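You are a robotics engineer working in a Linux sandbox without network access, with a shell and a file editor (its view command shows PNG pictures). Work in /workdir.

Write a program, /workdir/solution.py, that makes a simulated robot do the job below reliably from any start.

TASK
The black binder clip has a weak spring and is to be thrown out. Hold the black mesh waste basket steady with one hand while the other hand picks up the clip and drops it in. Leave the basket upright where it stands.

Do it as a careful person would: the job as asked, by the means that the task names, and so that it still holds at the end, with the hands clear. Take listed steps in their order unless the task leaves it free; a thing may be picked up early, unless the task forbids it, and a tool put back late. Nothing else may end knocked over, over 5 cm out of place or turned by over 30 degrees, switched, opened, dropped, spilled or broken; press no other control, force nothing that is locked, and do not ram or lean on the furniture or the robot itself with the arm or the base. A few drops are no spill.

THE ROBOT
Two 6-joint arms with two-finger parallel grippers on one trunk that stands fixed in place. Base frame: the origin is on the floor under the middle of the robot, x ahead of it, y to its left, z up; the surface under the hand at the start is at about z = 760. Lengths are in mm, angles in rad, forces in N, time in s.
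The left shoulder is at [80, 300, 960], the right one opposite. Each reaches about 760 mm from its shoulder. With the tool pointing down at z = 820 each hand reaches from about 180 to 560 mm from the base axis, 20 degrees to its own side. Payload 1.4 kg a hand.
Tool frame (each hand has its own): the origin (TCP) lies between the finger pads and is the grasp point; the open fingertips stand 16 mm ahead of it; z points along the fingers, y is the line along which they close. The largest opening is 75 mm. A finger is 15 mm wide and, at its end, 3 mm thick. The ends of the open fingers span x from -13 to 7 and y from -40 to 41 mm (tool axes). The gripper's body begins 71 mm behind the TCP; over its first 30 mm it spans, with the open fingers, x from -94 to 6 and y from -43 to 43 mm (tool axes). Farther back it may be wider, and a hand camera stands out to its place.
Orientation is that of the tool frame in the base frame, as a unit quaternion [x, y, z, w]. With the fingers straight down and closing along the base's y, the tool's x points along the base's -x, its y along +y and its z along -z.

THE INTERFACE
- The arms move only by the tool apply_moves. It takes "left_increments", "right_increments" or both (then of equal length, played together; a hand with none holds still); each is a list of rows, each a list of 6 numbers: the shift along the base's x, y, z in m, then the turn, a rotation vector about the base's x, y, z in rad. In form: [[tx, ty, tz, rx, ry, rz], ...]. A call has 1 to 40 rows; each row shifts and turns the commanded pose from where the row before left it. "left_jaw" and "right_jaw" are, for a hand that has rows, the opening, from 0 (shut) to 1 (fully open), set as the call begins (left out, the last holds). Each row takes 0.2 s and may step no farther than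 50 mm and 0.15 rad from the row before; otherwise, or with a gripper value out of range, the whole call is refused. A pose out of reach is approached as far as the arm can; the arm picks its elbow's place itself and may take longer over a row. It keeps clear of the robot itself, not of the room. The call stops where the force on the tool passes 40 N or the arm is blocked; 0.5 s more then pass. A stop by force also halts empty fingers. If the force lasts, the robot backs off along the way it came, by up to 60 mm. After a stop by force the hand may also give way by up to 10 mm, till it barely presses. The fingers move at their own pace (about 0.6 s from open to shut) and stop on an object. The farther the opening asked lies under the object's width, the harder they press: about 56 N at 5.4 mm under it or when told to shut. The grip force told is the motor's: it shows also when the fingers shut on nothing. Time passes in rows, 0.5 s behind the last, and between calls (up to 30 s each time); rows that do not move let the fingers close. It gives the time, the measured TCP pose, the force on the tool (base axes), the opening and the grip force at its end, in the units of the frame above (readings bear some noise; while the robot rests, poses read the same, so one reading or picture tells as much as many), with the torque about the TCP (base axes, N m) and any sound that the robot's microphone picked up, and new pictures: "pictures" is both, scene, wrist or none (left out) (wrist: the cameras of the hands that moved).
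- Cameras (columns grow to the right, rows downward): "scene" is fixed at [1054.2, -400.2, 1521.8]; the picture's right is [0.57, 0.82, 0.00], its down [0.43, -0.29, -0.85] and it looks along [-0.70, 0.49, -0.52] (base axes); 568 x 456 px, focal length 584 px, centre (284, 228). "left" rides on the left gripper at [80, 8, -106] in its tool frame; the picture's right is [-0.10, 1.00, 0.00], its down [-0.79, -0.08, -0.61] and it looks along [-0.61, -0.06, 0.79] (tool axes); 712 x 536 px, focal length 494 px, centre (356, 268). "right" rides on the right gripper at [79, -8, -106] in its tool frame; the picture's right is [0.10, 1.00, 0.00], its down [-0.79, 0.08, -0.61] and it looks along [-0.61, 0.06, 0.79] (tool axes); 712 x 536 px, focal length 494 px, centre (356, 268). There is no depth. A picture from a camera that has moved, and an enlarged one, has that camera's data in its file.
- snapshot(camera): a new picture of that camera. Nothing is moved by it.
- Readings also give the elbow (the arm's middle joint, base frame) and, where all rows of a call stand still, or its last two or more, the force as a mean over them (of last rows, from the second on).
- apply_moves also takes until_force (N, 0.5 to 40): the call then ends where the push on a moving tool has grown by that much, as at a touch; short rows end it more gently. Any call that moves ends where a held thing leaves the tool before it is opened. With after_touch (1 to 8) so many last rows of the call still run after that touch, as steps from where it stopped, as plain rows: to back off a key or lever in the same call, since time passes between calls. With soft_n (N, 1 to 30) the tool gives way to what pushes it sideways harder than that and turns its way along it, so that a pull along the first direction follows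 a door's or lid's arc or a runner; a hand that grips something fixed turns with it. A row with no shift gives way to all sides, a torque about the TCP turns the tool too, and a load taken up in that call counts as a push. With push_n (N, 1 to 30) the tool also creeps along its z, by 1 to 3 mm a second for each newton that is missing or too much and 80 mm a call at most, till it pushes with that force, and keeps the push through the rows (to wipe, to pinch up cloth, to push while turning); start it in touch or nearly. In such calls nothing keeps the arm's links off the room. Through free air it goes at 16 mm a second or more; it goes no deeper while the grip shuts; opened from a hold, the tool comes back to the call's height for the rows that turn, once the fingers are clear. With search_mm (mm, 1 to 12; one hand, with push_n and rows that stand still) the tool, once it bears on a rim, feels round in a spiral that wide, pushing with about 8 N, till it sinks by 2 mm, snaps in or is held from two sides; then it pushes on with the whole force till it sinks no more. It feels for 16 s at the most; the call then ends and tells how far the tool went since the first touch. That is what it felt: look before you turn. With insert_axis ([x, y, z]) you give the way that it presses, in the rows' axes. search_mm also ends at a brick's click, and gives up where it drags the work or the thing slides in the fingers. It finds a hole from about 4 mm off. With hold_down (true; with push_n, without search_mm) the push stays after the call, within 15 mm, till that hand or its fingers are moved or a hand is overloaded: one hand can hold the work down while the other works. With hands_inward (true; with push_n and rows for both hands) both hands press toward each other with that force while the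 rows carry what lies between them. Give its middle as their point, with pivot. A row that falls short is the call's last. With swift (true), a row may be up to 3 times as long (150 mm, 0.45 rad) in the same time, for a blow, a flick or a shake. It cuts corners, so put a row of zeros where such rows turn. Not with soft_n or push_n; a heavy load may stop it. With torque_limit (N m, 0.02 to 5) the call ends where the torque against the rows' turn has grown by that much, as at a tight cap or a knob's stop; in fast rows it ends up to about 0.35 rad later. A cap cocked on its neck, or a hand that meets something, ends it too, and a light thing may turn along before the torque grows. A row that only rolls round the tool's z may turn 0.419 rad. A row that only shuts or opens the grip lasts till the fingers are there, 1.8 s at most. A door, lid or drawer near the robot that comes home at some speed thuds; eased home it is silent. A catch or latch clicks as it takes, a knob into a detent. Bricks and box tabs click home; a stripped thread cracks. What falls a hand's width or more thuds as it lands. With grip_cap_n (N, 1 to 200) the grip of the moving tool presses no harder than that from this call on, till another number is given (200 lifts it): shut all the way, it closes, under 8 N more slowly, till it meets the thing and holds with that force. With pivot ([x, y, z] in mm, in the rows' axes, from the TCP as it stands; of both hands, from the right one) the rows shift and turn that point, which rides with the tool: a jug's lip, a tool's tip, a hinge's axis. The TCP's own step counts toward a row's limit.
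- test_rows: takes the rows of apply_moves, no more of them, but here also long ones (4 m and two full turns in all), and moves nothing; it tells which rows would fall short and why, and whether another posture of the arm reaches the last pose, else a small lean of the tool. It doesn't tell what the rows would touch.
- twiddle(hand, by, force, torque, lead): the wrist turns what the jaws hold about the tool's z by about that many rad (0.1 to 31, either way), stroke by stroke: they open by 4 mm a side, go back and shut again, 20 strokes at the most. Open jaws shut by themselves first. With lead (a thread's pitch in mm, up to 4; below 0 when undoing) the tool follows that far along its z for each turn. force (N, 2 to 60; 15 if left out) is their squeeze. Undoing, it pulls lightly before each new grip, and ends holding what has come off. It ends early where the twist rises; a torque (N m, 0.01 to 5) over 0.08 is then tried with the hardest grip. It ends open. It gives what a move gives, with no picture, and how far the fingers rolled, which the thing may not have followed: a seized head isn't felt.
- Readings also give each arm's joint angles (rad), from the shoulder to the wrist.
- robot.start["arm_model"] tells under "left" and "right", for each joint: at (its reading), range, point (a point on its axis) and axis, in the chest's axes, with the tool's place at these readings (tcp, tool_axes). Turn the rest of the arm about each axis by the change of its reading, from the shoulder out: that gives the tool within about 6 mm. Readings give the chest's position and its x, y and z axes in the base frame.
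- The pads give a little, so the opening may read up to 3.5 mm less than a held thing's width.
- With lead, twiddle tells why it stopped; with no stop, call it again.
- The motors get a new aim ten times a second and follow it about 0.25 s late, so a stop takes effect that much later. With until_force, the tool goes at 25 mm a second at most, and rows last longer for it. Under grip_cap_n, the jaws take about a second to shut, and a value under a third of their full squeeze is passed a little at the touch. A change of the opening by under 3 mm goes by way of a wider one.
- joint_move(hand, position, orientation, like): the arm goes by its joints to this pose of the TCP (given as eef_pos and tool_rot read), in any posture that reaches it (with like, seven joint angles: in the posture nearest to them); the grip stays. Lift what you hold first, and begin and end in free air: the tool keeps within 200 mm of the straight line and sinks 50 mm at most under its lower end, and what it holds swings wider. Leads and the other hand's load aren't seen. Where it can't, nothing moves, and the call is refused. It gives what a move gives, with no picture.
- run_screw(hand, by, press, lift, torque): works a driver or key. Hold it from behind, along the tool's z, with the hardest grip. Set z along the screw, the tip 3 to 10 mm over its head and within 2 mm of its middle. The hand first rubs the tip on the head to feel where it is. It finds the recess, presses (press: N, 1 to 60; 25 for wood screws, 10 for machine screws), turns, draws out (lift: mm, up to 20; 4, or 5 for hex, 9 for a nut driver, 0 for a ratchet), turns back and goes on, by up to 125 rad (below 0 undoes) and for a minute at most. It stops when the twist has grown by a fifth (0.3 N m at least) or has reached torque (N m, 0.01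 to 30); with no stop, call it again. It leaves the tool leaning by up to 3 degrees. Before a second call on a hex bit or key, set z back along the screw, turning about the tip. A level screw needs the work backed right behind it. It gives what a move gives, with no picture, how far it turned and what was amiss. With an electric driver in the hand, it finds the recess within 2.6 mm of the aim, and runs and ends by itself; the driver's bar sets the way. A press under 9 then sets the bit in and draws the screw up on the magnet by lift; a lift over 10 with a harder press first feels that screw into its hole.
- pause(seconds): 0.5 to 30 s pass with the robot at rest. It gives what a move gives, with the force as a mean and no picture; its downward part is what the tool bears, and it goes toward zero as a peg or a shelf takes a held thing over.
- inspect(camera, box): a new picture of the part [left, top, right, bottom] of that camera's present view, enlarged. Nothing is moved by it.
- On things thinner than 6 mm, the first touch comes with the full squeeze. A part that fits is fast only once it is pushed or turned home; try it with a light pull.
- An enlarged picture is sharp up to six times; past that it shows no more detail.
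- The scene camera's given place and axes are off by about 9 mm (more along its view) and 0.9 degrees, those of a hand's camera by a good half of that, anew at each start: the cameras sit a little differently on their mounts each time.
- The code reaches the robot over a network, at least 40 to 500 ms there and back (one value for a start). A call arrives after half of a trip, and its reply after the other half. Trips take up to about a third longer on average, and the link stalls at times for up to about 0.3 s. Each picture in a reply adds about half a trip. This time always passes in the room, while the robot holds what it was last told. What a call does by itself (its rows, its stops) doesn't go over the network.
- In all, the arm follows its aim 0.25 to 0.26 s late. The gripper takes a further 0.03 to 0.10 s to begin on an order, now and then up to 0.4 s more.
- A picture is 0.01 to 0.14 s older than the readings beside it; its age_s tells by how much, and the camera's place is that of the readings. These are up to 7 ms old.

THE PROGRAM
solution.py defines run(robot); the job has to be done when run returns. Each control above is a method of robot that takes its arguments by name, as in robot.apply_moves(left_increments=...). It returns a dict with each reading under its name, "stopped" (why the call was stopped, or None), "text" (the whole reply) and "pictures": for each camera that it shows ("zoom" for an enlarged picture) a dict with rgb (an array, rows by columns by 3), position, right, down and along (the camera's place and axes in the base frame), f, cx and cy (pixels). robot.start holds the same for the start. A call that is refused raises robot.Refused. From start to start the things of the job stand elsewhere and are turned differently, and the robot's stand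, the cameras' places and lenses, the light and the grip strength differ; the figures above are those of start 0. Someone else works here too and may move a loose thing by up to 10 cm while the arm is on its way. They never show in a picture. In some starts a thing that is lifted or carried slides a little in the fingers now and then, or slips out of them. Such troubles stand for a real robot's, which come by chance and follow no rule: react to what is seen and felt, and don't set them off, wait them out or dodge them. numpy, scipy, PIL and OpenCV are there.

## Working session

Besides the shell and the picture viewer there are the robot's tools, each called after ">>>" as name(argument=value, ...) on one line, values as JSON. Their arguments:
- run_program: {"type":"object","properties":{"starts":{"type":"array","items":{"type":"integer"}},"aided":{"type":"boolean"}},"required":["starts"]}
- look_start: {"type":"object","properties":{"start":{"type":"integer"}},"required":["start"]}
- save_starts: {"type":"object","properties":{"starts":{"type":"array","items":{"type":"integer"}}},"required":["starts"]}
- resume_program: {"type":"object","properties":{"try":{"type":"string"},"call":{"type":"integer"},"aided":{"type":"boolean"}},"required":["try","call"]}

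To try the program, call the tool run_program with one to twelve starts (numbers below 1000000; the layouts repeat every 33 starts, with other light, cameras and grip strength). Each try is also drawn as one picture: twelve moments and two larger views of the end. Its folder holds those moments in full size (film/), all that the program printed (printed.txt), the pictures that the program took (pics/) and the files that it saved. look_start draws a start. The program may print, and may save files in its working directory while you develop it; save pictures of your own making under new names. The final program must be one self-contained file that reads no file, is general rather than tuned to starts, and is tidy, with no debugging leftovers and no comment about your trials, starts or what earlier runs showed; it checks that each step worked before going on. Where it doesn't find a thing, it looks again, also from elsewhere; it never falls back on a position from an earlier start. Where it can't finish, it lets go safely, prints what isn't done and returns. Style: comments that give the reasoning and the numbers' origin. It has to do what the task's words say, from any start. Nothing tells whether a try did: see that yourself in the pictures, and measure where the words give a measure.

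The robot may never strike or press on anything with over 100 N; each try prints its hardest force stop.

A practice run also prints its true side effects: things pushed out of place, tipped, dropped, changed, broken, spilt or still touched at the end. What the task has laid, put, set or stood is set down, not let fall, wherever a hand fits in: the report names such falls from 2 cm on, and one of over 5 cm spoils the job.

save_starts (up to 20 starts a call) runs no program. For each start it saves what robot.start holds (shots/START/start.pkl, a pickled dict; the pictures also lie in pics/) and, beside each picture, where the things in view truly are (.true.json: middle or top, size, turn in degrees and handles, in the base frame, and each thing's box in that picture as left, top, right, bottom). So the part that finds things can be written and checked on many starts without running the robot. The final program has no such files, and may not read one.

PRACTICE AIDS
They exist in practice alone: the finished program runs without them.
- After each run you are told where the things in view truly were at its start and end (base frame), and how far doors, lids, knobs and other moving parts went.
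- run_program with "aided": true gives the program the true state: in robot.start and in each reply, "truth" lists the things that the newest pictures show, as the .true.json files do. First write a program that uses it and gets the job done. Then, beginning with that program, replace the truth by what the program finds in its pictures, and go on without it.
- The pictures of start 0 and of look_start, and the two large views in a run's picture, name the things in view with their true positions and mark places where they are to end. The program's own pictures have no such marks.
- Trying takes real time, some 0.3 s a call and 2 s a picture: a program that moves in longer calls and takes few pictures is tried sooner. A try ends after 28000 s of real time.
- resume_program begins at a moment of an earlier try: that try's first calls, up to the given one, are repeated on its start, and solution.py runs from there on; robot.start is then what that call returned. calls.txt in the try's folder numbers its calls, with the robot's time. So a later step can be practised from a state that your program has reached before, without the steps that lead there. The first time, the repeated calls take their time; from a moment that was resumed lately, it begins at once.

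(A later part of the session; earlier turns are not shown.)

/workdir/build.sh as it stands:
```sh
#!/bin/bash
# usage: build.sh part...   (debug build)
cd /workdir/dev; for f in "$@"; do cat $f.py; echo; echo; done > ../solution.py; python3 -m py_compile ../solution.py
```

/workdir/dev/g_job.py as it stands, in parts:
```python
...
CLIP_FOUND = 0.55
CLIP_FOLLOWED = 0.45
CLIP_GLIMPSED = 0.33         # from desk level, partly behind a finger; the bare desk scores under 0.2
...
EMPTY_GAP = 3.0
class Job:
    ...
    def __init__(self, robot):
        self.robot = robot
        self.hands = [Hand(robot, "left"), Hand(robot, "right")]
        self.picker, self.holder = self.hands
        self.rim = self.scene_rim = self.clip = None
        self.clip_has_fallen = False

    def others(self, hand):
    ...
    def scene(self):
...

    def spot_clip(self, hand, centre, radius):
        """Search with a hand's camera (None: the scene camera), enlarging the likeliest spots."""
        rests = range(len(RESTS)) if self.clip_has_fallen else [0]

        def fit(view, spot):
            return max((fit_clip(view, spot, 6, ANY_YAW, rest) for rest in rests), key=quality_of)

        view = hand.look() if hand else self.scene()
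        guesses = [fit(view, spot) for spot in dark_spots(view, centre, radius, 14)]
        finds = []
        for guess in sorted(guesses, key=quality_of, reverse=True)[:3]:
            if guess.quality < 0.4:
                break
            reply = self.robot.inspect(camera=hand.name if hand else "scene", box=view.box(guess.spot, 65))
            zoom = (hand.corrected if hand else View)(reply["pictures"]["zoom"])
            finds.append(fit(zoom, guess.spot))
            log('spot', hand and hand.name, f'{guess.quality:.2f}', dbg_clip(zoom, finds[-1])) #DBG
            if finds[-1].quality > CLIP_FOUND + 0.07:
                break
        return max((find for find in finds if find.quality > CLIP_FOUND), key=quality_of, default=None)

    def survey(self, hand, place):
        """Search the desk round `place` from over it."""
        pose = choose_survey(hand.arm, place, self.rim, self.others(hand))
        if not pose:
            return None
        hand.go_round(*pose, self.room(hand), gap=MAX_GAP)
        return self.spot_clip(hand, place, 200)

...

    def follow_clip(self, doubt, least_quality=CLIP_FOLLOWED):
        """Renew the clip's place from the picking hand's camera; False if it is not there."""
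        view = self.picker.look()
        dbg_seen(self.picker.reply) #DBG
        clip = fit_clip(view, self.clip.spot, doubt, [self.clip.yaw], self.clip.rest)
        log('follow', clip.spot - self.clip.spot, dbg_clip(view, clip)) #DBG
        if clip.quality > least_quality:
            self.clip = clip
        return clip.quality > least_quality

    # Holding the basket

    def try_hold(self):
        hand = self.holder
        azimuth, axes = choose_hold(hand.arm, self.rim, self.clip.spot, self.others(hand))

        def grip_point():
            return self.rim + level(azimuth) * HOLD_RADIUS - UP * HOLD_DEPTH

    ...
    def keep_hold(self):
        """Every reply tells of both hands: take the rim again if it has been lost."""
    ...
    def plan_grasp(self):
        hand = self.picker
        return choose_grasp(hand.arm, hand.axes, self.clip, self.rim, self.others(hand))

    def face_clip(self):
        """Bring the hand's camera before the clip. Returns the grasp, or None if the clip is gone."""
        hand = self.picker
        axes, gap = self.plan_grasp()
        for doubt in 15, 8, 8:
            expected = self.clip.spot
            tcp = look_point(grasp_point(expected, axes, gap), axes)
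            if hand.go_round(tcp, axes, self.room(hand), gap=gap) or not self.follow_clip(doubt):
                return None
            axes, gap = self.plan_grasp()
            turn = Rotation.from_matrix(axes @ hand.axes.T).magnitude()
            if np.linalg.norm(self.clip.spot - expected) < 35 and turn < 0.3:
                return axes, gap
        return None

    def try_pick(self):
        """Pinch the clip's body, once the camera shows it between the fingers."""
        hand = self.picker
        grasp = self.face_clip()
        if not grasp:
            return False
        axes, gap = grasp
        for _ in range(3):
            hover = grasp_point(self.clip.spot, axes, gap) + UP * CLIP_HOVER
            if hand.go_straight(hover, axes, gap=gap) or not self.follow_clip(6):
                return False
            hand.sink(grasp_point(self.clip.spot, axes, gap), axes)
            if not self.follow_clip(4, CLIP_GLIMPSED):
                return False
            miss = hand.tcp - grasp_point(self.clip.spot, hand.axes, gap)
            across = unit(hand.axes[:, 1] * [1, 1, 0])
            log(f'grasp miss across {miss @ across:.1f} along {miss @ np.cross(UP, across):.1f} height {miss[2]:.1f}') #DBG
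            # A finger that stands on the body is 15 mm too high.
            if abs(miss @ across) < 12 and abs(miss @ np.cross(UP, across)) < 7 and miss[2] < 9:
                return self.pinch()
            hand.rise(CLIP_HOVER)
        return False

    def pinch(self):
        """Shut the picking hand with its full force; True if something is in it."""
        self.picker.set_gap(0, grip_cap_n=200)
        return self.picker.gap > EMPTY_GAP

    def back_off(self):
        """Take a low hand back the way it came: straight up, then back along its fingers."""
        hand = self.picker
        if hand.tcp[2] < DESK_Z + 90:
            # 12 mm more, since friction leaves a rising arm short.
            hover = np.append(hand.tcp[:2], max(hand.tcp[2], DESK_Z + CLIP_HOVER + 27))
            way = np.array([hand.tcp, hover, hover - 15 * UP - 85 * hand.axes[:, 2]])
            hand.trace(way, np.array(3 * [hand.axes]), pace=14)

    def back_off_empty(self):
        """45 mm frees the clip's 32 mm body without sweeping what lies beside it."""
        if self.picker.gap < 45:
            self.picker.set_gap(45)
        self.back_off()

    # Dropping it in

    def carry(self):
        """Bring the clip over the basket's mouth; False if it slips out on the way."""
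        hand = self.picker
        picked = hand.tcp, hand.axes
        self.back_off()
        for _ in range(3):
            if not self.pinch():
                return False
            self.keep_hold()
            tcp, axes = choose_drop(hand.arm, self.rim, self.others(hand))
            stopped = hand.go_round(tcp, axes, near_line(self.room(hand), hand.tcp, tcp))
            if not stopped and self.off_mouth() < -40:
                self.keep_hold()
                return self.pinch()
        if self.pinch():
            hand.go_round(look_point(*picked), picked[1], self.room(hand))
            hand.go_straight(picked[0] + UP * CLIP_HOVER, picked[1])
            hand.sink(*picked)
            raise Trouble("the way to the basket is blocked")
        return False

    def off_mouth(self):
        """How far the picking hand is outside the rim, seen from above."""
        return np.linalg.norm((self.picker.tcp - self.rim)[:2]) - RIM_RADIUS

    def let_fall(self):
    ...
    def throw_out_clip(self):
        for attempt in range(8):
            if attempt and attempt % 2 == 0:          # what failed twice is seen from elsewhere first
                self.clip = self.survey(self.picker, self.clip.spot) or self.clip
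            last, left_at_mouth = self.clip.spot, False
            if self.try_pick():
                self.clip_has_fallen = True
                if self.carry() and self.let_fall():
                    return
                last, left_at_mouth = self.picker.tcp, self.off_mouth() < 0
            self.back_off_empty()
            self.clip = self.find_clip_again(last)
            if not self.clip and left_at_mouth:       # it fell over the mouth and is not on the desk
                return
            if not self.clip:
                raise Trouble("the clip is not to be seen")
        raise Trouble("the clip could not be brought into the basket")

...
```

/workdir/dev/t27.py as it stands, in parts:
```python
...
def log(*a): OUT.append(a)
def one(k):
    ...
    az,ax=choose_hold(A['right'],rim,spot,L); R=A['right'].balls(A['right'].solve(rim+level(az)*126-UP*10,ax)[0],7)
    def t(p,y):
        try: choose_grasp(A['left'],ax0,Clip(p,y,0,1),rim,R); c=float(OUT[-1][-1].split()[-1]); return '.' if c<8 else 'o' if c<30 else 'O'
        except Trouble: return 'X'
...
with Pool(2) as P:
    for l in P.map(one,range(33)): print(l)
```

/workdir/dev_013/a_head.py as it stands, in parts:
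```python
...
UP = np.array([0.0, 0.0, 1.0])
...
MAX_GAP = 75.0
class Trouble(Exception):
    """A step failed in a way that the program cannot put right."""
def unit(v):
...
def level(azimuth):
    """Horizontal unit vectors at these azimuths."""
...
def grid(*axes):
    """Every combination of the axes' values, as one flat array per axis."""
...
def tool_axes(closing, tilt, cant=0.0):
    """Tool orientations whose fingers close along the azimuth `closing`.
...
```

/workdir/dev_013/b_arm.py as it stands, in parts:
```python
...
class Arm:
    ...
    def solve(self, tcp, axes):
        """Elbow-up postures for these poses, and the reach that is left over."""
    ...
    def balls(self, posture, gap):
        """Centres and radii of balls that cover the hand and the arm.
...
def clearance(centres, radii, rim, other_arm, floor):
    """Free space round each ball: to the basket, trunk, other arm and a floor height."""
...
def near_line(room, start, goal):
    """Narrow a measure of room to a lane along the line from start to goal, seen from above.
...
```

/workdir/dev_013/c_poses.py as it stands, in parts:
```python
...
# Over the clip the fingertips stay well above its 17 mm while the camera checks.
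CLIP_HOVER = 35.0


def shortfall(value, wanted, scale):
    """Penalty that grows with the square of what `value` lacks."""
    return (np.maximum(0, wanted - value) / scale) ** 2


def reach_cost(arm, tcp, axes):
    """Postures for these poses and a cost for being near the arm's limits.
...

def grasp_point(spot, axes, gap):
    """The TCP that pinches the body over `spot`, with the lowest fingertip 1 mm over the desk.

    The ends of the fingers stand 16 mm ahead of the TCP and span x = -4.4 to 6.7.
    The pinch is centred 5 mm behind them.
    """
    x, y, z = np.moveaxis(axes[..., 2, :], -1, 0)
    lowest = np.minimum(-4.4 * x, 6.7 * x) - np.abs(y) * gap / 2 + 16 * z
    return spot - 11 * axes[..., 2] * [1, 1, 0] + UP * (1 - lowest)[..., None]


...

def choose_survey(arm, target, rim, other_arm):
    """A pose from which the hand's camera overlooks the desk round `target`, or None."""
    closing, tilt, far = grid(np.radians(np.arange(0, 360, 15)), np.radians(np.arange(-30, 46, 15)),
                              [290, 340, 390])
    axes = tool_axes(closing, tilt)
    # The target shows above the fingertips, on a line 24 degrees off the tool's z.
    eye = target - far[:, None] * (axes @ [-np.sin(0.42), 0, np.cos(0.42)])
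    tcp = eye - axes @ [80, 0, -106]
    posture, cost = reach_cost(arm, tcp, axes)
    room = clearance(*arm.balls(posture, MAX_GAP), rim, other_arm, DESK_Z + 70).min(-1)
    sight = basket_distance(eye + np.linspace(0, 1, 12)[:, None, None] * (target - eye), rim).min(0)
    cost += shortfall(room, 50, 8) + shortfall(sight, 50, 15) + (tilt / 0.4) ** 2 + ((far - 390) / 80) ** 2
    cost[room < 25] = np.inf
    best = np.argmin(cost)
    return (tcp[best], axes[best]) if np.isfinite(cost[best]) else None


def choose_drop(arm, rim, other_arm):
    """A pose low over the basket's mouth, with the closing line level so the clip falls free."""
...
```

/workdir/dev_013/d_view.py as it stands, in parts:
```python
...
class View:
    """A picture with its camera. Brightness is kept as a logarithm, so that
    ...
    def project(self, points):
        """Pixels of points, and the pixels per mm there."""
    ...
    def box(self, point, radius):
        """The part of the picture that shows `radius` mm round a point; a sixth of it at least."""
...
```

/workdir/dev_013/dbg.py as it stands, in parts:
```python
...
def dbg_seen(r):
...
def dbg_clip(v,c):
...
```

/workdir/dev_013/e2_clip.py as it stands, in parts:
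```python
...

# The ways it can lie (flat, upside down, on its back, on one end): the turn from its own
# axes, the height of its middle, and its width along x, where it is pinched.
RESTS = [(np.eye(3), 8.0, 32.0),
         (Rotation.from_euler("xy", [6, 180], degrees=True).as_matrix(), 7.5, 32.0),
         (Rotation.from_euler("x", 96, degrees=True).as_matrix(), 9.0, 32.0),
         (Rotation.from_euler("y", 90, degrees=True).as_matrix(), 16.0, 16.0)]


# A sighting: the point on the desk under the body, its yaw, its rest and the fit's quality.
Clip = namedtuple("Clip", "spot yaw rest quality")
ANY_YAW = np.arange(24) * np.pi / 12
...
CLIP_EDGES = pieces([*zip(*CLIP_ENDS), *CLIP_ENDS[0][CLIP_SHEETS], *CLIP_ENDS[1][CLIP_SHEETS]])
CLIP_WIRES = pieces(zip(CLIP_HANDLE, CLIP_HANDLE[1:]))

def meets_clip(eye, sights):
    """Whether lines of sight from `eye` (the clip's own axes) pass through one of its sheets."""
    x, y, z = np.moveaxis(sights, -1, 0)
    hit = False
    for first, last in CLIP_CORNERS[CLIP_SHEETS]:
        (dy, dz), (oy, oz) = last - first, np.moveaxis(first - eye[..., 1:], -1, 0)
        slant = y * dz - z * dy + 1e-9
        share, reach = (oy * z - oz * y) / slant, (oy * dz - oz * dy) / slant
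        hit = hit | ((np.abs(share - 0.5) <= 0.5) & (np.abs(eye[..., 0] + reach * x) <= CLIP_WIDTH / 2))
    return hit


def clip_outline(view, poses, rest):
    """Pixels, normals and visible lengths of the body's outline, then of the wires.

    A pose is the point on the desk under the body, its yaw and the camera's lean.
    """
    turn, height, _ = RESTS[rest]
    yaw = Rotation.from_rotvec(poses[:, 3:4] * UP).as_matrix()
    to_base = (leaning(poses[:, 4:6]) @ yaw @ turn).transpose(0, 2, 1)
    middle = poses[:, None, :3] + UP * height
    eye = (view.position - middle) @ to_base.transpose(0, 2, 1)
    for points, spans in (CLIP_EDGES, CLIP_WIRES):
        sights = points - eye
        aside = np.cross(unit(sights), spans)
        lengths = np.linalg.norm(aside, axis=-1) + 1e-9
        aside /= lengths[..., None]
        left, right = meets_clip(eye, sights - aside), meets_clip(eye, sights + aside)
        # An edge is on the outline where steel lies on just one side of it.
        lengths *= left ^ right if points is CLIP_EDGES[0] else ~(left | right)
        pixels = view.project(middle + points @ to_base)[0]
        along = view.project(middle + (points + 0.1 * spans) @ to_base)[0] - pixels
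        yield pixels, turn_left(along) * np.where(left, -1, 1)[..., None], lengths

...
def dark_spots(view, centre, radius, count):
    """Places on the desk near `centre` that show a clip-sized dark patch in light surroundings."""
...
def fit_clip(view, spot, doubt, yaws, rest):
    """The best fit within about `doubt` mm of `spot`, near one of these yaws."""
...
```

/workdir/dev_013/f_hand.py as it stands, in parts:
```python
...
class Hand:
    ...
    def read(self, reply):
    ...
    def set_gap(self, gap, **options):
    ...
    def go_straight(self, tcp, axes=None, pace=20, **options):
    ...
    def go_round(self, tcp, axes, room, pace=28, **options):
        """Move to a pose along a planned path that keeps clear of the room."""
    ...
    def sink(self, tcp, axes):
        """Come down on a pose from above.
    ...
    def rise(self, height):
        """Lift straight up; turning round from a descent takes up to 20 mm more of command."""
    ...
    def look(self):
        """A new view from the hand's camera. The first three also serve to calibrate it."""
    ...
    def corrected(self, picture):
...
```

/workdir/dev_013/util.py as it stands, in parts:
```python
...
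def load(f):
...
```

```bash
cd /workdir && python3 - <<'EOF'
def edit(p,pairs):
    s=open(p).read()
    for a,b in pairs:
        if isinstance(a,tuple): a=s[s.index(a[0]):s.index(a[1])]
        assert s.count(a)==1,(p,s.count(a),a)
        s=s.replace(a,b)
    open(p,'w').write(s)
edit('dev/e2_clip.py',[
(("# The ways it can lie","# A sighting:"),'''# The ways it can lie (flat, upside down, on its back, on one end): the turn
# from its own axes, and the height of the body's middle.
RESTS = [(np.eye(3), 8.0),
         (Rotation.from_euler("xy", [6, 180], degrees=True).as_matrix(), 7.5),
         (Rotation.from_euler("x", 96, degrees=True).as_matrix(), 9.0),
         (Rotation.from_euler("y", 90, degrees=True).as_matrix(), 16.0)]

'''),
("    turn, height, _ = RESTS[rest]\n","    turn, height = RESTS[rest]\n"),
("def meets_clip(",'''def clip_span(rest, skews):
    """Where the clip begins and ends for fingers that close at these angles to its own x.

    Only what lies in their lane counts: their 15 mm and 5 mm more at each side.
    """
    points = np.vstack([CLIP_EDGES[0], CLIP_WIRES[0]]) @ RESTS[rest][0].T
    in_lane = np.abs(level(skews + np.pi / 2) @ points.T) < 12.5
    along = level(skews) @ points.T * in_lane
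    return along.min(-1), along.max(-1)


def meets_clip('''),
])
open('dev/e2_clip.py','a').write('''

def mark_down_open_sides(view, clip):
    """Lower a fit's quality unless it is lighter all round; a dark stripe fits on two sides."""
    pose = np.array([[*clip.spot, clip.yaw, 0, 0]])
    pixels, normals, lengths = (part[0] for part in next(clip_outline(view, pose, clip.rest)))
    contrast = np.tanh(view.contrast(pixels, normals, 2 * view.project(clip.spot)[1]) / 0.5)
    facing = np.maximum(0, level(np.arange(8) * np.pi / 4)[:, :2] @ normals.T) ** 2 * lengths
    weakest = np.min(facing @ contrast / facing.sum(-1))         # over 0.3 for a clip that lies free
    return clip._replace(quality=clip.quality - 0.6 * max(0, 0.3 - weakest))
''')
edit('dev/c_poses.py',[
("def shortfall(",'''# A way to pinch the clip: the tool's axes, the opening, and the step from the
# middle of the clip's body to the middle between the fingers.
Grasp = namedtuple("Grasp", "axes gap offset")


def shortfall('''),
(("def grasp_point(","def choose_survey("),'''def grasp_point(spot, grasp):
    """The TCP for a grasp of the clip at `spot`, with the lowest fingertip 1 mm over the desk.

    The ends of the fingers stand 16 mm ahead of the TCP and span x = -4.4 to 6.7.
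    The pinch is centred 5 mm behind them.
    """
    x, y, z = np.moveaxis(grasp.axes[..., 2, :], -1, 0)
    lowest = np.minimum(-4.4 * x, 6.7 * x) - np.abs(y) * grasp.gap / 2 + 16 * z
    return spot + grasp.offset - 11 * grasp.axes[..., 2] * [1, 1, 0] + UP * (1 - lowest)[..., None]


def look_point(tcp, axes):
    """A TCP short of a grasp's, from which the hand's camera sees the clip.

    It then shows just over the fingertips, 60 mm from the picture's upper edge.
    """
    return tcp + axes @ [25, 0, -120]


def choose_grasp(arm, present_axes, clip, rim, other_arm):
    """The best way to pinch the clip: across its two ends if the arm can, else lengthwise.

    Far from the shoulder the tool has to lean, and may have to close askew;
    the light clip then turns square as the fingers meet it.
    """
    skew, sense, tilt, cant = grid(np.radians([*range(-35, 36, 5), 80, 90, 100]), [0, 1],
                                   np.radians(np.arange(-39, 55, 3)),
                                   np.radians(np.arange(-15, 16, 3)))
    axes = tool_axes(clip.yaw + skew + np.pi * sense, tilt, cant)
    first, last = clip_span(clip.rest, skew)
    # 11 mm spare at each side take up the arm's lag.
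    grasps = Grasp(axes, last - first + 22, level(clip.yaw + skew) * (first + last)[:, None] / 2)
    cost = np.minimum((skew / 0.25) ** 2, LENGTHWISE_COST + ((skew - np.pi / 2) / 0.25) ** 2)
    cost += (cant / 0.11) ** 2 + (tilt / 0.6) ** 2
    cost -= 0.5 * axes[..., 1] @ present_axes[:, 1]          # of two equal ways, the nearer
    points = grasp_point(clip.spot, grasps)
    for tcp in look_point(points, axes), points + UP * CLIP_HOVER, points:
        posture, strain = reach_cost(arm, tcp, axes)
        centres, radii = arm.balls(posture, 60)
        room = clearance(centres, radii, rim, other_arm, -np.inf).min(-1)
        cost += 0.5 * (strain + shortfall(room, 35, 8))
        cost[room < 4] = np.inf
    height = (centres[..., 2] - radii - clip.spot[2])[:, 6:].min(-1)
    cost += shortfall(height, 35, 20) + shortfall(height, 8, 4)
    cost[height < -4] = np.inf                               # the balls are 4 mm oversize
    best = np.argmin(cost)
    log('grasp', np.degrees([skew[best],tilt[best],cant[best]]), f'gap {grasps.gap[best]:.0f} room {room[best]:.0f} height {height[best]:.0f} spare {arm.solve(points[best],axes[best])[1]:.0f} cost {cost[best]:.1f}') #DBG
    if not np.isfinite(cost[best]):
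        raise Trouble("the clip lies where the hand cannot reach it")
    return Grasp(*(part[best] for part in grasps))


'''),
("CLIP_HOVER = 35.0\n","CLIP_HOVER = 35.0\nLENGTHWISE_COST = 12\n"),
])
edit('dev/g_job.py',[
("        self.clip_has_fallen = False\n","        self.picked_at = None                 # the pose in which the clip was last picked up\n"),
(("    def spot_clip(","    def survey("),'''    def fit_any_way(self, view, spot):
        """The best fit near `spot` at any yaw. Once lifted, the clip may have fallen any way up."""
        rests = range(len(RESTS)) if self.picked_at else [0]
        return max((fit_clip(view, spot, 6, ANY_YAW, rest) for rest in rests), key=quality_of)

    def spot_clip(self, hand, centre, radius):
        """Search with a hand's camera (None: the scene camera), enlarging the likeliest spots."""
        camera, view = (hand.name, hand.look()) if hand else ("scene", self.scene())
        guesses = [self.fit_any_way(view, spot) for spot in dark_spots(view, centre, radius, 14)]
        finds = []
        for guess in sorted(guesses, key=quality_of, reverse=True)[:3]:
            if guess.quality < CLIP_GLIMPSED:
                break
            picture = self.robot.inspect(camera=camera, box=view.box(guess.spot, 65))["pictures"]["zoom"]
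            zoom = hand.corrected(picture) if hand else View(picture)
            finds.append(mark_down_open_sides(zoom, self.fit_any_way(zoom, guess.spot)))
            log('spot', hand and hand.name, f'{guess.quality:.2f}', dbg_clip(zoom, finds[-1])) #DBG
            if finds[-1].quality > CLIP_FOUND + 0.07:
                break
        return max((find for find in finds if find.quality > CLIP_FOUND), key=quality_of, default=None)

'''.replace("guess.quality < CLIP_GLIMPSED","guess.quality < 0.4")),
(("    def follow_clip(","    # Holding the basket"),'''    def follow_clip(self, doubt, least_quality=CLIP_FOLLOWED, any_way=False):
        """Renew the clip's place from the picking hand's camera; False if it is not there."""
        view = self.picker.look()
        dbg_seen(self.picker.reply) #DBG
        clip = fit_clip(view, self.clip.spot, doubt, [self.clip.yaw], self.clip.rest)
        if any_way:
            clip = max(clip, self.fit_any_way(view, clip.spot), key=quality_of)
        log('follow', clip.spot - self.clip.spot, dbg_clip(view, clip)) #DBG
        if clip.quality > least_quality:
            self.clip = clip
        return clip.quality > least_quality

'''),
(("    def face_clip(","    def pinch("),'''    def face_clip(self):
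        """Bring the hand's camera before the clip. Returns the grasp, or None if the clip is gone."""
        hand = self.picker
        grasp = self.plan_grasp()
        for doubt in 15, 8, 8:
            expected = self.clip.spot
            tcp = look_point(grasp_point(expected, grasp), grasp.axes)
            if hand.go_round(tcp, grasp.axes, self.room(hand), gap=grasp.gap):
                return None
            if not self.follow_clip(doubt, any_way=True):
                return None
            grasp = self.plan_grasp()
            turn = Rotation.from_matrix(grasp.axes @ hand.axes.T).magnitude()
            if np.linalg.norm(self.clip.spot - expected) < 35 and turn < 0.3:
                return grasp
        return None

    def try_pick(self):
        """Pinch the clip, once the camera shows it between the fingers."""
        hand = self.picker
        grasp = self.face_clip()
        if not grasp:
            return False
        for _ in range(3):
            hover = grasp_point(self.clip.spot, grasp) + UP * CLIP_HOVER
            if hand.go_straight(hover, grasp.axes, gap=grasp.gap) or not self.follow_clip(6):
                return False
            hand.sink(grasp_point(self.clip.spot, grasp), grasp.axes)
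            if not self.follow_clip(4, CLIP_GLIMPSED):
                return False
            miss = hand.tcp - grasp_point(self.clip.spot, grasp._replace(axes=hand.axes))
            across = unit(hand.axes[:, 1] * [1, 1, 0])
            log(f'grasp miss across {miss @ across:.1f} along {miss @ np.cross(UP, across):.1f} height {miss[2]:.1f}') #DBG
            # A finger that stands on the body is 15 mm too high.
            if abs(miss @ across) < 12 and abs(miss @ np.cross(UP, across)) < 7 and miss[2] < 9:
                self.picked_at = hand.tcp, hand.axes
                return self.pinch()
            hand.rise(CLIP_HOVER)
        return False

'''),
(("    def pinch(","    def back_off("),'''    def pinch(self):
        """Shut the picking hand with its full force; True if something is in it."""
        self.picker.set_gap(0, grip_cap_n=200)
        self.has_clip = self.picker.gap > EMPTY_GAP
        return self.has_clip

'''),
("        self.picked_at = None  ","        self.has_clip = False\n        self.picked_at = None  "),
('''        """45 mm frees the clip's 32 mm body without sweeping what lies beside it."""
        if self.picker.gap < 45:
            self.picker.set_gap(45)
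        self.back_off()
''','''        """Let go first; 12 mm more of opening free the clip without sweeping what lies beside it."""
        if self.has_clip:
            self.picker.set_gap(self.picker.gap + 12)
            self.has_clip = False
        self.back_off()
'''),
(("    def carry(","    def off_mouth("),'''    def carry(self):
        """Bring the clip over the basket's mouth; False if it slips out on the way."""
        hand = self.picker
        self.back_off()
        for _ in range(3):
            if not self.pinch():
                return False
            self.keep_hold()
            tcp, axes = choose_drop(hand.arm, self.rim, self.others(hand))
            stopped = hand.go_round(tcp, axes, near_line(self.room(hand), hand.tcp, tcp))
            self.keep_hold()
            if not stopped and self.off_mouth() < -40:
                return self.pinch()
        if self.pinch():
            raise Trouble("the way to the basket is blocked")
        return False

    def put_back(self):
        """Set the clip down where it was picked up."""
        hand, (tcp, axes) = self.picker, self.picked_at
        hand.go_round(look_point(tcp, axes), axes, self.room(hand))
        hand.go_straight(tcp + UP * CLIP_HOVER, axes)
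        hand.sink(tcp, axes)

'''),
('''        hand = self.picker
        roll = np.append(''','''        hand, self.has_clip = self.picker, False
        roll = np.append('''),
("        for attempt in range(8):","        for attempt in range(12):"),
('''                self.clip_has_fallen = True
''',''),
('''            self.back_off_empty()
            self.clip = self.find_clip_again''','''            self.back_off()
            self.clip = self.find_clip_again'''),
(("    def back_off_empty(","    # Dropping it in"),""),
('''        hand.sink(tcp, axes)

    def off_mouth''','''        hand.sink(tcp, axes)
        hand.set_gap(min(hand.gap + 12, MAX_GAP))

    def off_mouth'''),
('''        self.back_off_empty()
        for hand''','''        if self.has_clip:
            self.put_back()
        self.back_off()
        for hand'''),
])
EOF
sed -i 's/def t(p,y):/def t(p,y):\n        OUT.clear()/' dev/t27.py; sed -i "s/return '.' if c<8/return 'L' if OUT[-1][1][0]>60 and c<25 else '.' if c<8/; s/range(33)/[0,5,9,13,15,18,22,24,25,26]/" dev/t27.py; time OMP_NUM_THREADS=1 python3 dev/t27.py; python3 - <<'EOF'
import os; os.chdir('/workdir')
exec(open('dev/lib.py').read())
for r in range(4): print(r,np.array(clip_span(r,np.radians([-35,0,35,80,90,100]))))
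S=pickle.load(open('dev/clips.pkl','rb')); Q={True:[],False:[]}
for s in S:
    if s['kind']!='follow':
        v=View(s['pic']); v.position=s['pos']; c=Clip(*s['clip']); Q[bool(s['ok'])].append((round(mark_down_open_sides(v,c).quality,2),round(c.quality,2)))
print([(float(a),float(b)) for a,b in sorted(Q[True])[:14]]); print([(float(a),float(b)) for a,b in sorted(Q[False])[-8:]])
EOF
```

```text
 0 [639.2 163.8] yaw   142 moved(45,90; dirs 0..315): ......oo o.....LL  turned: ........
 5 [610.5 195.4] yaw   -50 moved(45,90; dirs 0..315): ......Lo .....oOL  turned: ........
 9 [437.1 -43.6] yaw   -68 moved(45,90; dirs 0..315): ........ .....oOL  turned: ........
13 [641.4  51.6] yaw  -135 moved(45,90; dirs 0..315): ........ X......X  turned: .......o
15 [609.  183.4] yaw   111 moved(45,90; dirs 0..315): ........ ......L.  turned: ........
18 [541.7  49.1] yaw   114 moved(45,90; dirs 0..315): ......o. ......oo  turned: ........
22 [507.7 -50.1] yaw   -29 moved(45,90; dirs 0..315): ........ o.....oo  turned: ........
24 [684.4 224.6] yaw  -135 moved(45,90; dirs 0..315): ........ Xo.....o  turned: o......o
25 [644.2  32. ] yaw   118 moved(45,90; dirs 0..315): o....oLo Xo...LOX  turned: ......oo
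26 [710.6 206.5] yaw    26 moved(45,90; dirs 0..315): Lo.....o XO....OX  turned: o......L
0 [[-18.9 -16.  -18.7 -12.3 -10.  -12.3]
 [ 18.7  16.   18.9  39.4  39.7  39.4]]
1 [[-18.9 -16.  -18.4 -11.5  -9.2 -11.5]
 [ 18.4  16.   18.9  39.7  40.   39.7]]
2 [[-17.8 -16.  -17.3  -9.1  -7.4  -9.1]
 [ 17.3  16.   17.8   9.9   8.2   9.9]]
3 [[ -7.8  -8.  -11.6 -11.1 -10.   -9.6]
 [ 11.5   8.2   9.6  38.2  39.7  40. ]]
[(0.16, 0.34), (0.28, 0.46), (0.29, 0.46), (0.29, 0.47), (0.32, 0.49), (0.4, 0.51), (0.52, 0.64), (0.56, 0.56), (0.56, 0.56), (0.56, 0.56), (0.56, 0.58), (0.58, 0.58), (0.61, 0.61), (0.62, 0.62)]
[(0.44, 0.44), (0.44, 0.44), (0.44, 0.45), (0.44, 0.47), (0.45, 0.45), (0.45, 0.47), (0.45, 0.5), (0.51, 0.68)]
real	0m50.797s
user	1m5.828s
sys	0m18.528s
```

```bash
cd /workdir && cat > dev/ed.py <<'EOF'
def edit(p,pairs):
    s=open(p).read()
    for a,b in pairs:
        if isinstance(a,tuple): a=s[s.index(a[0]):s.index(a[1])]
        assert s.count(a)==1,(p,s.count(a),a)
        s=s.replace(a,b)
    open(p,'w').write(s)
EOF
python3 - <<'EOF'
exec(open('dev/ed.py').read())
edit('dev/g_job.py',[
('''        hand.sink(tcp, axes)
        hand.set_gap(min(hand.gap + 12, MAX_GAP))
''','''        hand.sink(tcp, axes)
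'''),
('''    # Dropping it in
''','''    def let_go(self):
        """Open just enough to free whatever is between the fingers, and back off."""
        hand, self.has_clip = self.picker, False
        if hand.gap < 52:
            hand.set_gap(max(hand.gap + 12, 45))
        self.back_off()

    # Dropping it in
'''),
('''            self.back_off()
            self.clip = self.find_clip_again''','''            self.let_go()
            self.clip = self.find_clip_again'''),
('''            self.put_back()
        self.back_off()
''','''            self.put_back()
        self.let_go()
'''),
])
EOF
echo "LENGTHWISE_COST = -6" > dev/x_len.py; ./build.sh a_head dbg b_arm c_poses d_view e1_basket e2_clip f_hand g_job x_len && echo ok
```

```text
ok
```

>>> run_program(starts=[1012,1009,1008,1019,1020], aided=true)

```text
start 1012: the program ran to its end; ended at 75 s after 32 calls; force stops 0; side effects: none; picture: runs/019_start1012/film.png
truly, at the start (base frame, mm): waste paper basket middle [462.0, -288.0, 908.0], turned -135.0 degrees; binder clip middle [515.0, -37.0, 771.0], turned -29.0 degrees
truly, at the end (base frame, mm): waste paper basket middle [464.0, -287.0, 908.0], turned -133.0 degrees; binder clip middle [457.0, -254.0, 775.0], turned -58.0 degrees; mouse mat middle [508.0, -219.0, 761.0], turned -136.0 degrees; computer mouse middle [569.0, -149.0, 784.0], turned -122.0 degrees; right mouse button middle [592.0, -182.0, 788.0], slid to -0.0 (shut 0.0, open 1.0); mouse wheel middle [599.0, -170.0, 789.0], turned to 0.0 degrees (shut 0.0, open 360.0); left mouse button middle [606.0, -159.0, 788.0], slid to -0.0 (shut 0.0, open 1.0); tempo dial middle [737.0, -510.0, 991.0], turned to 135.0 degrees (shut 0.0, open 270.0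)
truly, parts that move: tempo dial turns from 0 (shut) to 270 (open) degrees: 135 at the start, 135 to 135 on the way, 135 at the end; drum pad eight slides from 0 (shut) to 1 (open) mm: -0 at the start, -0 to -0 on the way, -0 at the end; drum pad seven slides from 0 (shut) to 1 (open) mm: -0 at the start, -0 to -0 on the way, -0 at the end; right mouse button slides from 0 (shut) to 1 (open) mm: -0 at the start, -0 to -0 on the way, -0 at the end; mouse wheel turns from 0 (shut) to 360 (open) degrees: 0 at the start, 0 to 0 on the way, 0 at the end; drum click button slides from 0 (shut) to 1 (open) mm: -0 at the start, -0 to -0 on the way, -0 at the end; left mouse button slides from 0 (shut) to 1 (open) mm: -0 at the start, -0 to -0 on the way, -0 at the end; drum solo button slides from 0 (shut) to 1 (open) mm: -0 at the start, -0 to -0 on the way, -0 at the end
The clip is in the basket.

start 1009: the program ran to its end; ended at 81 s after 37 calls; force stops 0; side effects: none; picture: runs/019_start1009/film.png
truly, at the start (base frame, mm): waste paper basket middle [441.0, -238.0, 908.0], turned -135.0 degrees; binder clip middle [519.0, 38.0, 771.0], turned -135.0 degrees
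truly, at the end (base frame, mm): waste paper basket middle [442.0, -239.0, 908.0], turned -136.0 degrees; binder clip middle [435.0, -229.0, 775.0], turned 144.0 degrees; tempo dial middle [702.0, -474.0, 991.0], turned to 135.0 degrees (shut 0.0, open 270.0); drum pad eight middle [745.0, -507.0, 1013.0], slid to -0.0 (shut 0.0, open 1.0); drum pad seven middle [772.0, -478.0, 1013.0], slid to -0.0 (shut 0.0, open 1.0); drum click button middle [777.0, -357.0, 967.0], slid to -0.0 (shut 0.0, open 1.0); drum pad sixteen middle [768.0, -529.0, 1032.0], slid to -0.0 (shut 0.0, open 1.0); drum solo button middle [791.0, -370.0, 979.0], slid to -0.0 (shut 0.0, open 1.0); drum pad six middle [799.0, -449.0, 1013.0], slid to -0.0 (shut 0.0, open 1.0); mouse mat middle [487.0, -169.0, 761.0], turned -137.0 degrees; drum pad fifteen middle [796.0, -500.0, 1032.0], slid to -0.0 (shut 0.0, open 1.0); drum bass button middle [806.0, -383.0, 990.0], slid to -0.0 (shut 0.0, open 1.0); computer mouse middle [549.0, -98.0, 784.0], turned -122.0 degrees; drum undo button middle [798.0, -334.0, 967.0], slid to -0.0 (shut 0.0, open 1.0); right mouse button middle [572.0, -132.0, 788.0], slid to -0.0 (shut 0.0, open 1.0); foam wedge middle [767.0, -448.0, 963.0], turned -133.0 degrees
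truly, parts that move: console power button slides from 0 (shut) to 1 (open) mm: -0 at the start, -0 to -0 on the way, -0 at the end; right mouse button slides from 0 (shut) to 1 (open) mm: -0 at the start, -0 to -0 on the way, -0 at the end; mouse wheel turns from 0 (shut) to 360 (open) degrees: 0 at the start, 0 to 0 on the way, 0 at the end; console eject button slides from 0 (shut) to 1 (open) mm: -0 at the start, -0 to -0 on the way, -0 at the end; left mouse button slides from 0 (shut) to 1 (open) mm: -0 at the start, -0 to -0 on the way, -0 at the end; tempo dial turns from 0 (shut) to 270 (open) degrees: 135 at the start, 135 to 135 on the way, 135 at the end; drum pad eight slides from 0 (shut) to 1 (open) mm: -0 at the start, -0 to -0 on the way, -0 at the end; drum pad seven slides from 0 (shut) to 1 (open) mm: -0 at the start, -0 to -0 on the way, -0 at the end
The clip is in the basket.

start 1008: the program ran to its end; ended at 154 s after 69 calls; force stops 0; side effects: none; picture: runs/019_start1008/film.png
truly, at the start (base frame, mm): waste paper basket middle [499.0, -180.0, 908.0], turned -135.0 degrees; binder clip middle [528.0, 43.0, 771.0], turned 114.0 degrees; console power button middle [694.0, -336.0, 790.0], slid to -0.0 (shut 0.0, open 1.0); track six pan knob middle [656.0, 393.0, 678.0], turned to 135.0 degrees (shut 0.0, open 270.0); top c piano key middle [568.0, 494.0, 645.0], turned to -0.0 degrees (shut 0.0, open 3.0); track three pan knob middle [679.0, 369.0, 678.0], turned to 135.0 degrees (shut 0.0, open 270.0); mouse mat middle [544.0, -112.0, 761.0], turned -137.0 degrees; high b piano key middle [577.0, 515.0, 645.0], turned to -0.0 degrees (shut 0.0, open 3.0); tempo dial middle [737.0, -439.0, 991.0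], turned to 135.0 degrees (shut 0.0, open 270.0); high a sharp piano key middle [611.0, 496.0, 652.0], turned to -0.0 degrees (shut 0.0, open 3.0); track two pan knob middle [701.0, 391.0, 678.0], turned to 135.0 degrees (shut 0.0, open 270.0); high a piano key middle [595.0, 532.0, 645.0], turned to -0.0 degrees (shut 0.0, open 3.0); high g sharp piano key middle [629.0, 514.0, 652.0], turned to -0.0 degrees (shut 0.0, open 3.0); track one pan knob middle [724.0, 412.0, 678.0], turned to 135.0 degrees (shut 0.0, open 270.0); computer mouse middle [606.0, -41.0, 784.0], turned -122.0 degrees; high g piano key middle [613.0, 549.0, 645.0], turned to -0.0 degrees (shut 0.0, open 3.0)
truly, at the end (base frame, mm): waste paper basket middle [499.0, -179.0, 908.0], turned -133.0 degrees; binder clip middle [487.0, -138.0, 775.0], turned 135.0 degrees; tempo dial middle [737.0, -439.0, 991.0], turned to 135.0 degrees (shut 0.0, open 270.0); drum pad eight middle [780.0, -472.0, 1013.0], slid to -0.0 (shut 0.0, open 1.0); drum click button middle [812.0, -322.0, 967.0], slid to -0.0 (shut 0.0, open 1.0); drum pad seven middle [808.0, -443.0, 1013.0], slid to -0.0 (shut 0.0, open 1.0); mouse mat middle [544.0, -112.0, 761.0], turned -136.0 degrees; drum solo button middle [827.0, -335.0, 979.0], slid to -0.0 (shut 0.0, open 1.0); computer mouse middle [606.0, -41.0, 784.0], turned -122.0 degrees; drum pad sixteen middle [804.0, -494.0, 1032.0], slid to -0.0 (shut 0.0, open 1.0); right mouse button middle [629.0, -74.0, 788.0], slid to -0.0 (shut 0.0, open 1.0); drum pad six middle [835.0, -413.0, 1013.0], slid to -0.0 (shut 0.0, open 1.0); mouse wheel middle [636.0, -63.0, 789.0], turned to 0.0 degrees (shut 0.0, open 360.0); drum undo button middle [833.0, -299.0, 967.0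], slid to -0.0 (shut 0.0, open 1.0); drum bass button middle [841.0, -348.0, 990.0], slid to -0.0 (shut 0.0, open 1.0); left mouse button middle [643.0, -51.0, 788.0], slid to -0.0 (shut 0.0, open 1.0)
truly, parts that move: console power button slides from 0 (shut) to 1 (open) mm: -0 at the start, -0 to -0 on the way, -0 at the end; track six pan knob turns from 0 (shut) to 270 (open) degrees: 135 at the start, 135 to 135 on the way, 135 at the end; top c piano key turns from 0 (shut) to 3 (open) degrees: -0 at the start, -0 to -0 on the way, -0 at the end; track three pan knob turns from 0 (shut) to 270 (open) degrees: 135 at the start, 135 to 135 on the way, 135 at the end; high b piano key turns from 0 (shut) to 3 (open) degrees: -0 at the start, -0 to -0 on the way, -0 at the end; tempo dial turns from 0 (shut) to 270 (open) degrees: 135 at the start, 135 to 135 on the way, 135 at the end; high a sharp piano key turns from 0 (shut) to 3 (open) degrees: -0 at the start, -0 to -0 on the way, -0 at the end; track two pan knob turns from 0 (shut) to 270 (open) degrees: 135 at the start, 135 to 135 on the way, 135 at the end
The clip is in the basket.

start 1019: the program ran to its end; ended at 106 s after 45 calls; force stops 0; side effects: none; picture: runs/019_start1019/film.png
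truly, at the start (base frame, mm): waste paper basket middle [508.0, -171.0, 908.0], turned -135.0 degrees; binder clip middle [585.0, 105.0, 771.0], turned -135.0 degrees; track nine pan knob middle [563.0, 346.0, 678.0], turned to 135.0 degrees (shut 0.0, open 270.0); track six pan knob middle [586.0, 322.0, 678.0], turned to 135.0 degrees (shut 0.0, open 270.0); top c piano key middle [497.0, 424.0, 645.0], turned to -0.0 degrees (shut 0.0, open 3.0); track eight pan knob middle [585.0, 368.0, 678.0], turned to 135.0 degrees (shut 0.0, open 270.0); track three pan knob middle [608.0, 299.0, 678.0], turned to 135.0 degrees (shut 0.0, open 270.0); track five pan knob middle [608.0, 344.0, 678.0], turned to 135.0 degrees (shut 0.0, open 270.0); high b piano key middle [506.0, 445.0, 645.0], turned to -0.0 degrees (shut 0.0, open 3.0); high a sharp piano key middle [540.0, 425.0, 652.0], turned to -0.0 degrees (shut 0.0, open 3.0); track seven pan knob middle [607.0, 389.0, 678.0], turned to 135.0 degrees (shut 0.0, open 270.0); track two pan knob middle [631.0, 320.0, 678.0], turned to 135.0 degrees (shut 0.0, open 270.0); high a piano key middle [524.0, 461.0, 645.0], turned to -0.0 degrees (shut 0.0, open 3.0); high g sharp piano key middle [559.0, 443.0, 652.0], turned to -0.0 degrees (shut 0.0, open 3.0); track four pan knob middle [630.0, 365.0, 678.0], turned to 135.0 degrees (shut 0.0, open 270.0); console eject button middle [683.0, -342.0, 790.0], slid to -0.0 (shut 0.0, open 1.0)
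truly, at the end (base frame, mm): waste paper basket middle [507.0, -169.0, 908.0], turned -136.0 degrees; binder clip middle [536.0, -180.0, 775.0], turned -142.0 degrees; tempo dial middle [667.0, -510.0, 991.0], turned to 135.0 degrees (shut 0.0, open 270.0); drum pad seven middle [737.0, -513.0, 1013.0], slid to -0.0 (shut 0.0, open 1.0); drum click button middle [742.0, -392.0, 967.0], slid to -0.0 (shut 0.0, open 1.0); drum solo button middle [756.0, -406.0, 979.0], slid to -0.0 (shut 0.0, open 1.0); drum pad six middle [764.0, -484.0, 1013.0], slid to -0.0 (shut 0.0, open 1.0); drum bass button middle [770.0, -419.0, 990.0], slid to -0.0 (shut 0.0, open 1.0); drum pad fifteen middle [760.0, -535.0, 1032.0], slid to -0.0 (shut 0.0, open 1.0); drum undo button middle [763.0, -370.0, 967.0], slid to -0.0 (shut 0.0, open 1.0); foam wedge middle [731.0, -484.0, 963.0], turned -133.0 degrees; drum kit button middle [777.0, -383.0, 979.0], slid to -0.0 (shut 0.0, open 1.0); drum pad five middle [791.0, -455.0, 1013.0], slid to -0.0 (shut 0.0, open 1.0); drum pad fourteen middle [787.0, -506.0, 1032.0], slid to -0.0 (shut 0.0, open 1.0); console power button middle [623.0, -407.0, 790.0], slid to -0.0 (shut 0.0, open 1.0); drum drums button middle [791.0, -396.0, 990.0], slid to -0.0 (shut 0.0, open 1.0)
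truly, parts that move: track nine pan knob turns from 0 (shut) to 270 (open) degrees: 135 at the start, 135 to 135 on the way, 135 at the end; track six pan knob turns from 0 (shut) to 270 (open) degrees: 135 at the start, 135 to 135 on the way, 135 at the end; top c piano key turns from 0 (shut) to 3 (open) degrees: -0 at the start, -0 to -0 on the way, -0 at the end; track eight pan knob turns from 0 (shut) to 270 (open) degrees: 135 at the start, 135 to 135 on the way, 135 at the end; track three pan knob turns from 0 (shut) to 270 (open) degrees: 135 at the start, 135 to 135 on the way, 135 at the end; track five pan knob turns from 0 (shut) to 270 (open) degrees: 135 at the start, 135 to 135 on the way, 135 at the end; high b piano key turns from 0 (shut) to 3 (open) degrees: -0 at the start, -0 to -0 on the way, -0 at the end; high a sharp piano key turns from 0 (shut) to 3 (open) degrees: -0 at the start, -0 to -0 on the way, -0 at the end
The clip is in the basket.

start 1020: the program ran to its end; ended at 74 s after 34 calls; force stops 0; side effects: none; picture: runs/019_start1020/film.png
truly, at the start (base frame, mm): waste paper basket middle [426.0, -252.0, 908.0], turned -135.0 degrees; binder clip middle [494.0, 4.0, 771.0], turned 124.0 degrees; tempo dial middle [667.0, -510.0, 991.0], turned to 135.0 degrees (shut 0.0, open 270.0); track nine pan knob middle [563.0, 346.0, 678.0], turned to 135.0 degrees (shut 0.0, open 270.0); mouse mat middle [472.0, -184.0, 761.0], turned -137.0 degrees
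truly, at the end (base frame, mm): waste paper basket middle [428.0, -250.0, 908.0], turned -134.0 degrees; binder clip middle [402.0, -268.0, 775.0], turned 137.0 degrees; tempo dial middle [667.0, -510.0, 991.0], turned to 135.0 degrees (shut 0.0, open 270.0); drum pad eight middle [710.0, -543.0, 1013.0], slid to -0.0 (shut 0.0, open 1.0); right studio speaker middle [530.0, -842.0, 1141.0], turned -172.0 degrees; drum pad sixteen middle [733.0, -564.0, 1032.0], slid to -0.0 (shut 0.0, open 1.0); drum pad seven middle [737.0, -513.0, 1013.0], slid to -0.0 (shut 0.0, open 1.0); isolation pad middle [524.0, -837.0, 1000.0], turned -172.0 degrees; mouse mat middle [472.0, -184.0, 761.0], turned -137.0 degrees; drum pad fifteen middle [760.0, -535.0, 1032.0], slid to -0.0 (shut 0.0, open 1.0); drum pad six middle [764.0, -484.0, 1013.0], slid to -0.0 (shut 0.0, open 1.0); drum click button middle [742.0, -392.0, 967.0], slid to -0.0 (shut 0.0, open 1.0); foam wedge middle [731.0, -484.0, 963.0], turned -133.0 degrees; computer mouse middle [534.0, -113.0, 784.0], turned -122.0 degrees; console power button middle [623.0, -407.0, 790.0], slid to -0.0 (shut 0.0, open 1.0); right mouse button middle [557.0, -146.0, 788.0], slid to -0.0 (shut 0.0, open 1.0)
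truly, parts that move: tempo dial turns from 0 (shut) to 270 (open) degrees: 135 at the start, 135 to 135 on the way, 135 at the end; track nine pan knob turns from 0 (shut) to 270 (open) degrees: 135 at the start, 135 to 135 on the way, 135 at the end; drum pad eight slides from 0 (shut) to 1 (open) mm: -0 at the start, -0 to -0 on the way, -0 at the end; drum click button slides from 0 (shut) to 1 (open) mm: -0 at the start, -0 to -0 on the way, -0 at the end; drum solo button slides from 0 (shut) to 1 (open) mm: -0 at the start, -0 to -0 on the way, -0 at the end; drum undo button slides from 0 (shut) to 1 (open) mm: -0 at the start, -0 to -0 on the way, -0 at the end; console power button slides from 0 (shut) to 1 (open) mm: -0 at the start, -0 to -0 on the way, -0 at the end; drum bass button slides from 0 (shut) to 1 (open) mm: -0 at the start, -0 to -0 on the way, -0 at the end
The clip is in the basket.
```

```bash
cd /workdir && cat > s2.sh <<'EOF'
#!/bin/bash
# compact story of the picking part of runs
for d in /workdir/runs/$1*; do echo "== $(basename $d)"; python3 - "$d/log.txt" <<'PY'
import sys,re
o=[]
for l in open(sys.argv[1]):
    l=l.rstrip()
    if 'TRUE binder' in l: o.append('TRUE'+l.split('clip')[1].replace('.0','').replace(', ',' '))
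    elif l.startswith('spot'): m=re.search(r'spot (\w+).*(#\d+).*rest (\d) q (\S+)',l); o.append(f'spot {m[1][0]}{m[2]} r{m[3]} {m[4]}')
    elif l.startswith('follow'): m=re.search(r'(#\d+).*yaw (\S+) rest (\d) q (\S+)',l); o.append(f'f{m[1]} y{m[2]} r{m[3]} {m[4]}')
    elif l.startswith('grasp miss'): o.append('miss '+' '.join(l.split()[3::2]))
    elif l.startswith('grasp'): o.append(re.sub(r' +',' ',l.split(']')[0])+'] c'+l.split()[-1])
    elif 'p_n=' in l: o.append(('HOLD ' if 'p_n=15' in l else 'gap ')+re.search(r'gap (\S+)',l)[1])
    elif 'stopped' in l: o.append('STOP '+l.split('): ')[1][:28]+' z'+re.search(r'-> \[([^]]*)',l)[1].split()[2])
    elif 'guard' in l or 'TEST' in l: o.append(l.strip())
    elif 'heard' in l: o.append('thud')
print('|'.join(o))
PY
done
EOF
chmod +x s2.sh; ./s2.sh 019
```

```text
== 019_start1008
TRUE [528 43 771] 114 0|spot N#0 r0 0.73|HOLD 10.3|grasp [90. 21. 0.] c-5.8|f#4 y112 r0 0.77|grasp [90. 24. 0.] c-6.0|TRUE [482 -22 771] 117 0|f#5 y118 r0 0.12|spot l#6 r0 0.68|grasp [80. 45. 0.] c-2.9|f#7 y110 r0 0.65|grasp [80. 48. 3.] c1.9|f#8 y106 r0 0.63|f#9 y103 r0 0.47|miss 9.2 -10.4 3.0|f#10 y107 r0 0.62|f#11 y106 r0 0.57|miss 3.7 -6.5 3.5|gap 0.0|spot l#12 r0 0.84|spot l#13 r0 0.66|grasp [80. 39. 0.] c-4.6|TRUE [453 -18 771] 120 0|f#14 y120 r0 0.70|grasp [80. 42. 0.] c-4.0|f#15 y115 r0 0.73|f#16 y113 r0 0.64|miss 6.0 -1.9 2.3|gap 52.1|gap 52.1|gap 51.7|thud
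== 019_start1009
TRUE [519 38 771] -135 1|spot N#0 r0 0.68|HOLD 8.4|grasp [90. 24. -3.] c-5.6|f#4 y222 r0 0.68|grasp [80. 15. -3.] c-5.5|f#5 y221 r0 0.62|grasp [80. 18. -3.] c-5.5|f#6 y220 r0 0.58|f#7 y223 r0 0.55|miss -6.3 -3.0 0.2|gap 51.6|gap 51.6|gap 51.6|thud
== 019_start1012
TRUE [515 -37 771] -29 0|spot N#0 r0 0.77|HOLD 10.6|grasp [90. 27. 0.] c-5.8|TRUE [516 -37 771] -29 0|f#4 y330 r0 0.75|grasp [90. 27. 0.] c-5.9|f#5 y330 r0 0.69|f#6 y330 r0 0.71|miss 1.8 3.1 1.8|gap 50.9|gap 50.9|gap 50.9|thud
== 019_start1019
TRUE [585 105 771] -135 1|spot N#0 r0 0.72|HOLD 8.4|grasp [80. 21. -6.] c-4.6|f#4 y234 r0 0.63|grasp [80. 21. -9.] c-3.5|f#5 y229 r0 0.59|f#6 y227 r0 0.66|miss -0.6 -1.6 0.7|gap 0.0|spot l#7 r0 0.67|grasp [ 80. 27. -15.] c0.8|TRUE [616 63 771] -142 0|f#8 y223 r0 0.76|grasp [ 0. 33. 0.] c0.8|f#9 y221 r0 0.84|grasp [ 0. 33. 0.] c0.4|f#10 y220 r0 0.85|f#11 y224 r0 0.81|miss -3.5 -1.6 1.7|gap 31.3|gap 31.3|gap 31.3|thud
== 019_start1020
TRUE [494 4 771] 124 0|spot N#0 r0 0.69|HOLD 6.1|grasp [90. 15. 0.] c-6.1|f#4 y125 r0 0.75|grasp [90. 12. 0.] c-6.3|f#5 y125 r0 0.83|f#6 y126 r0 0.78|miss -3.1 -1.4 4.0|gap 51.0|gap 51.0|gap 51.0|thud
```

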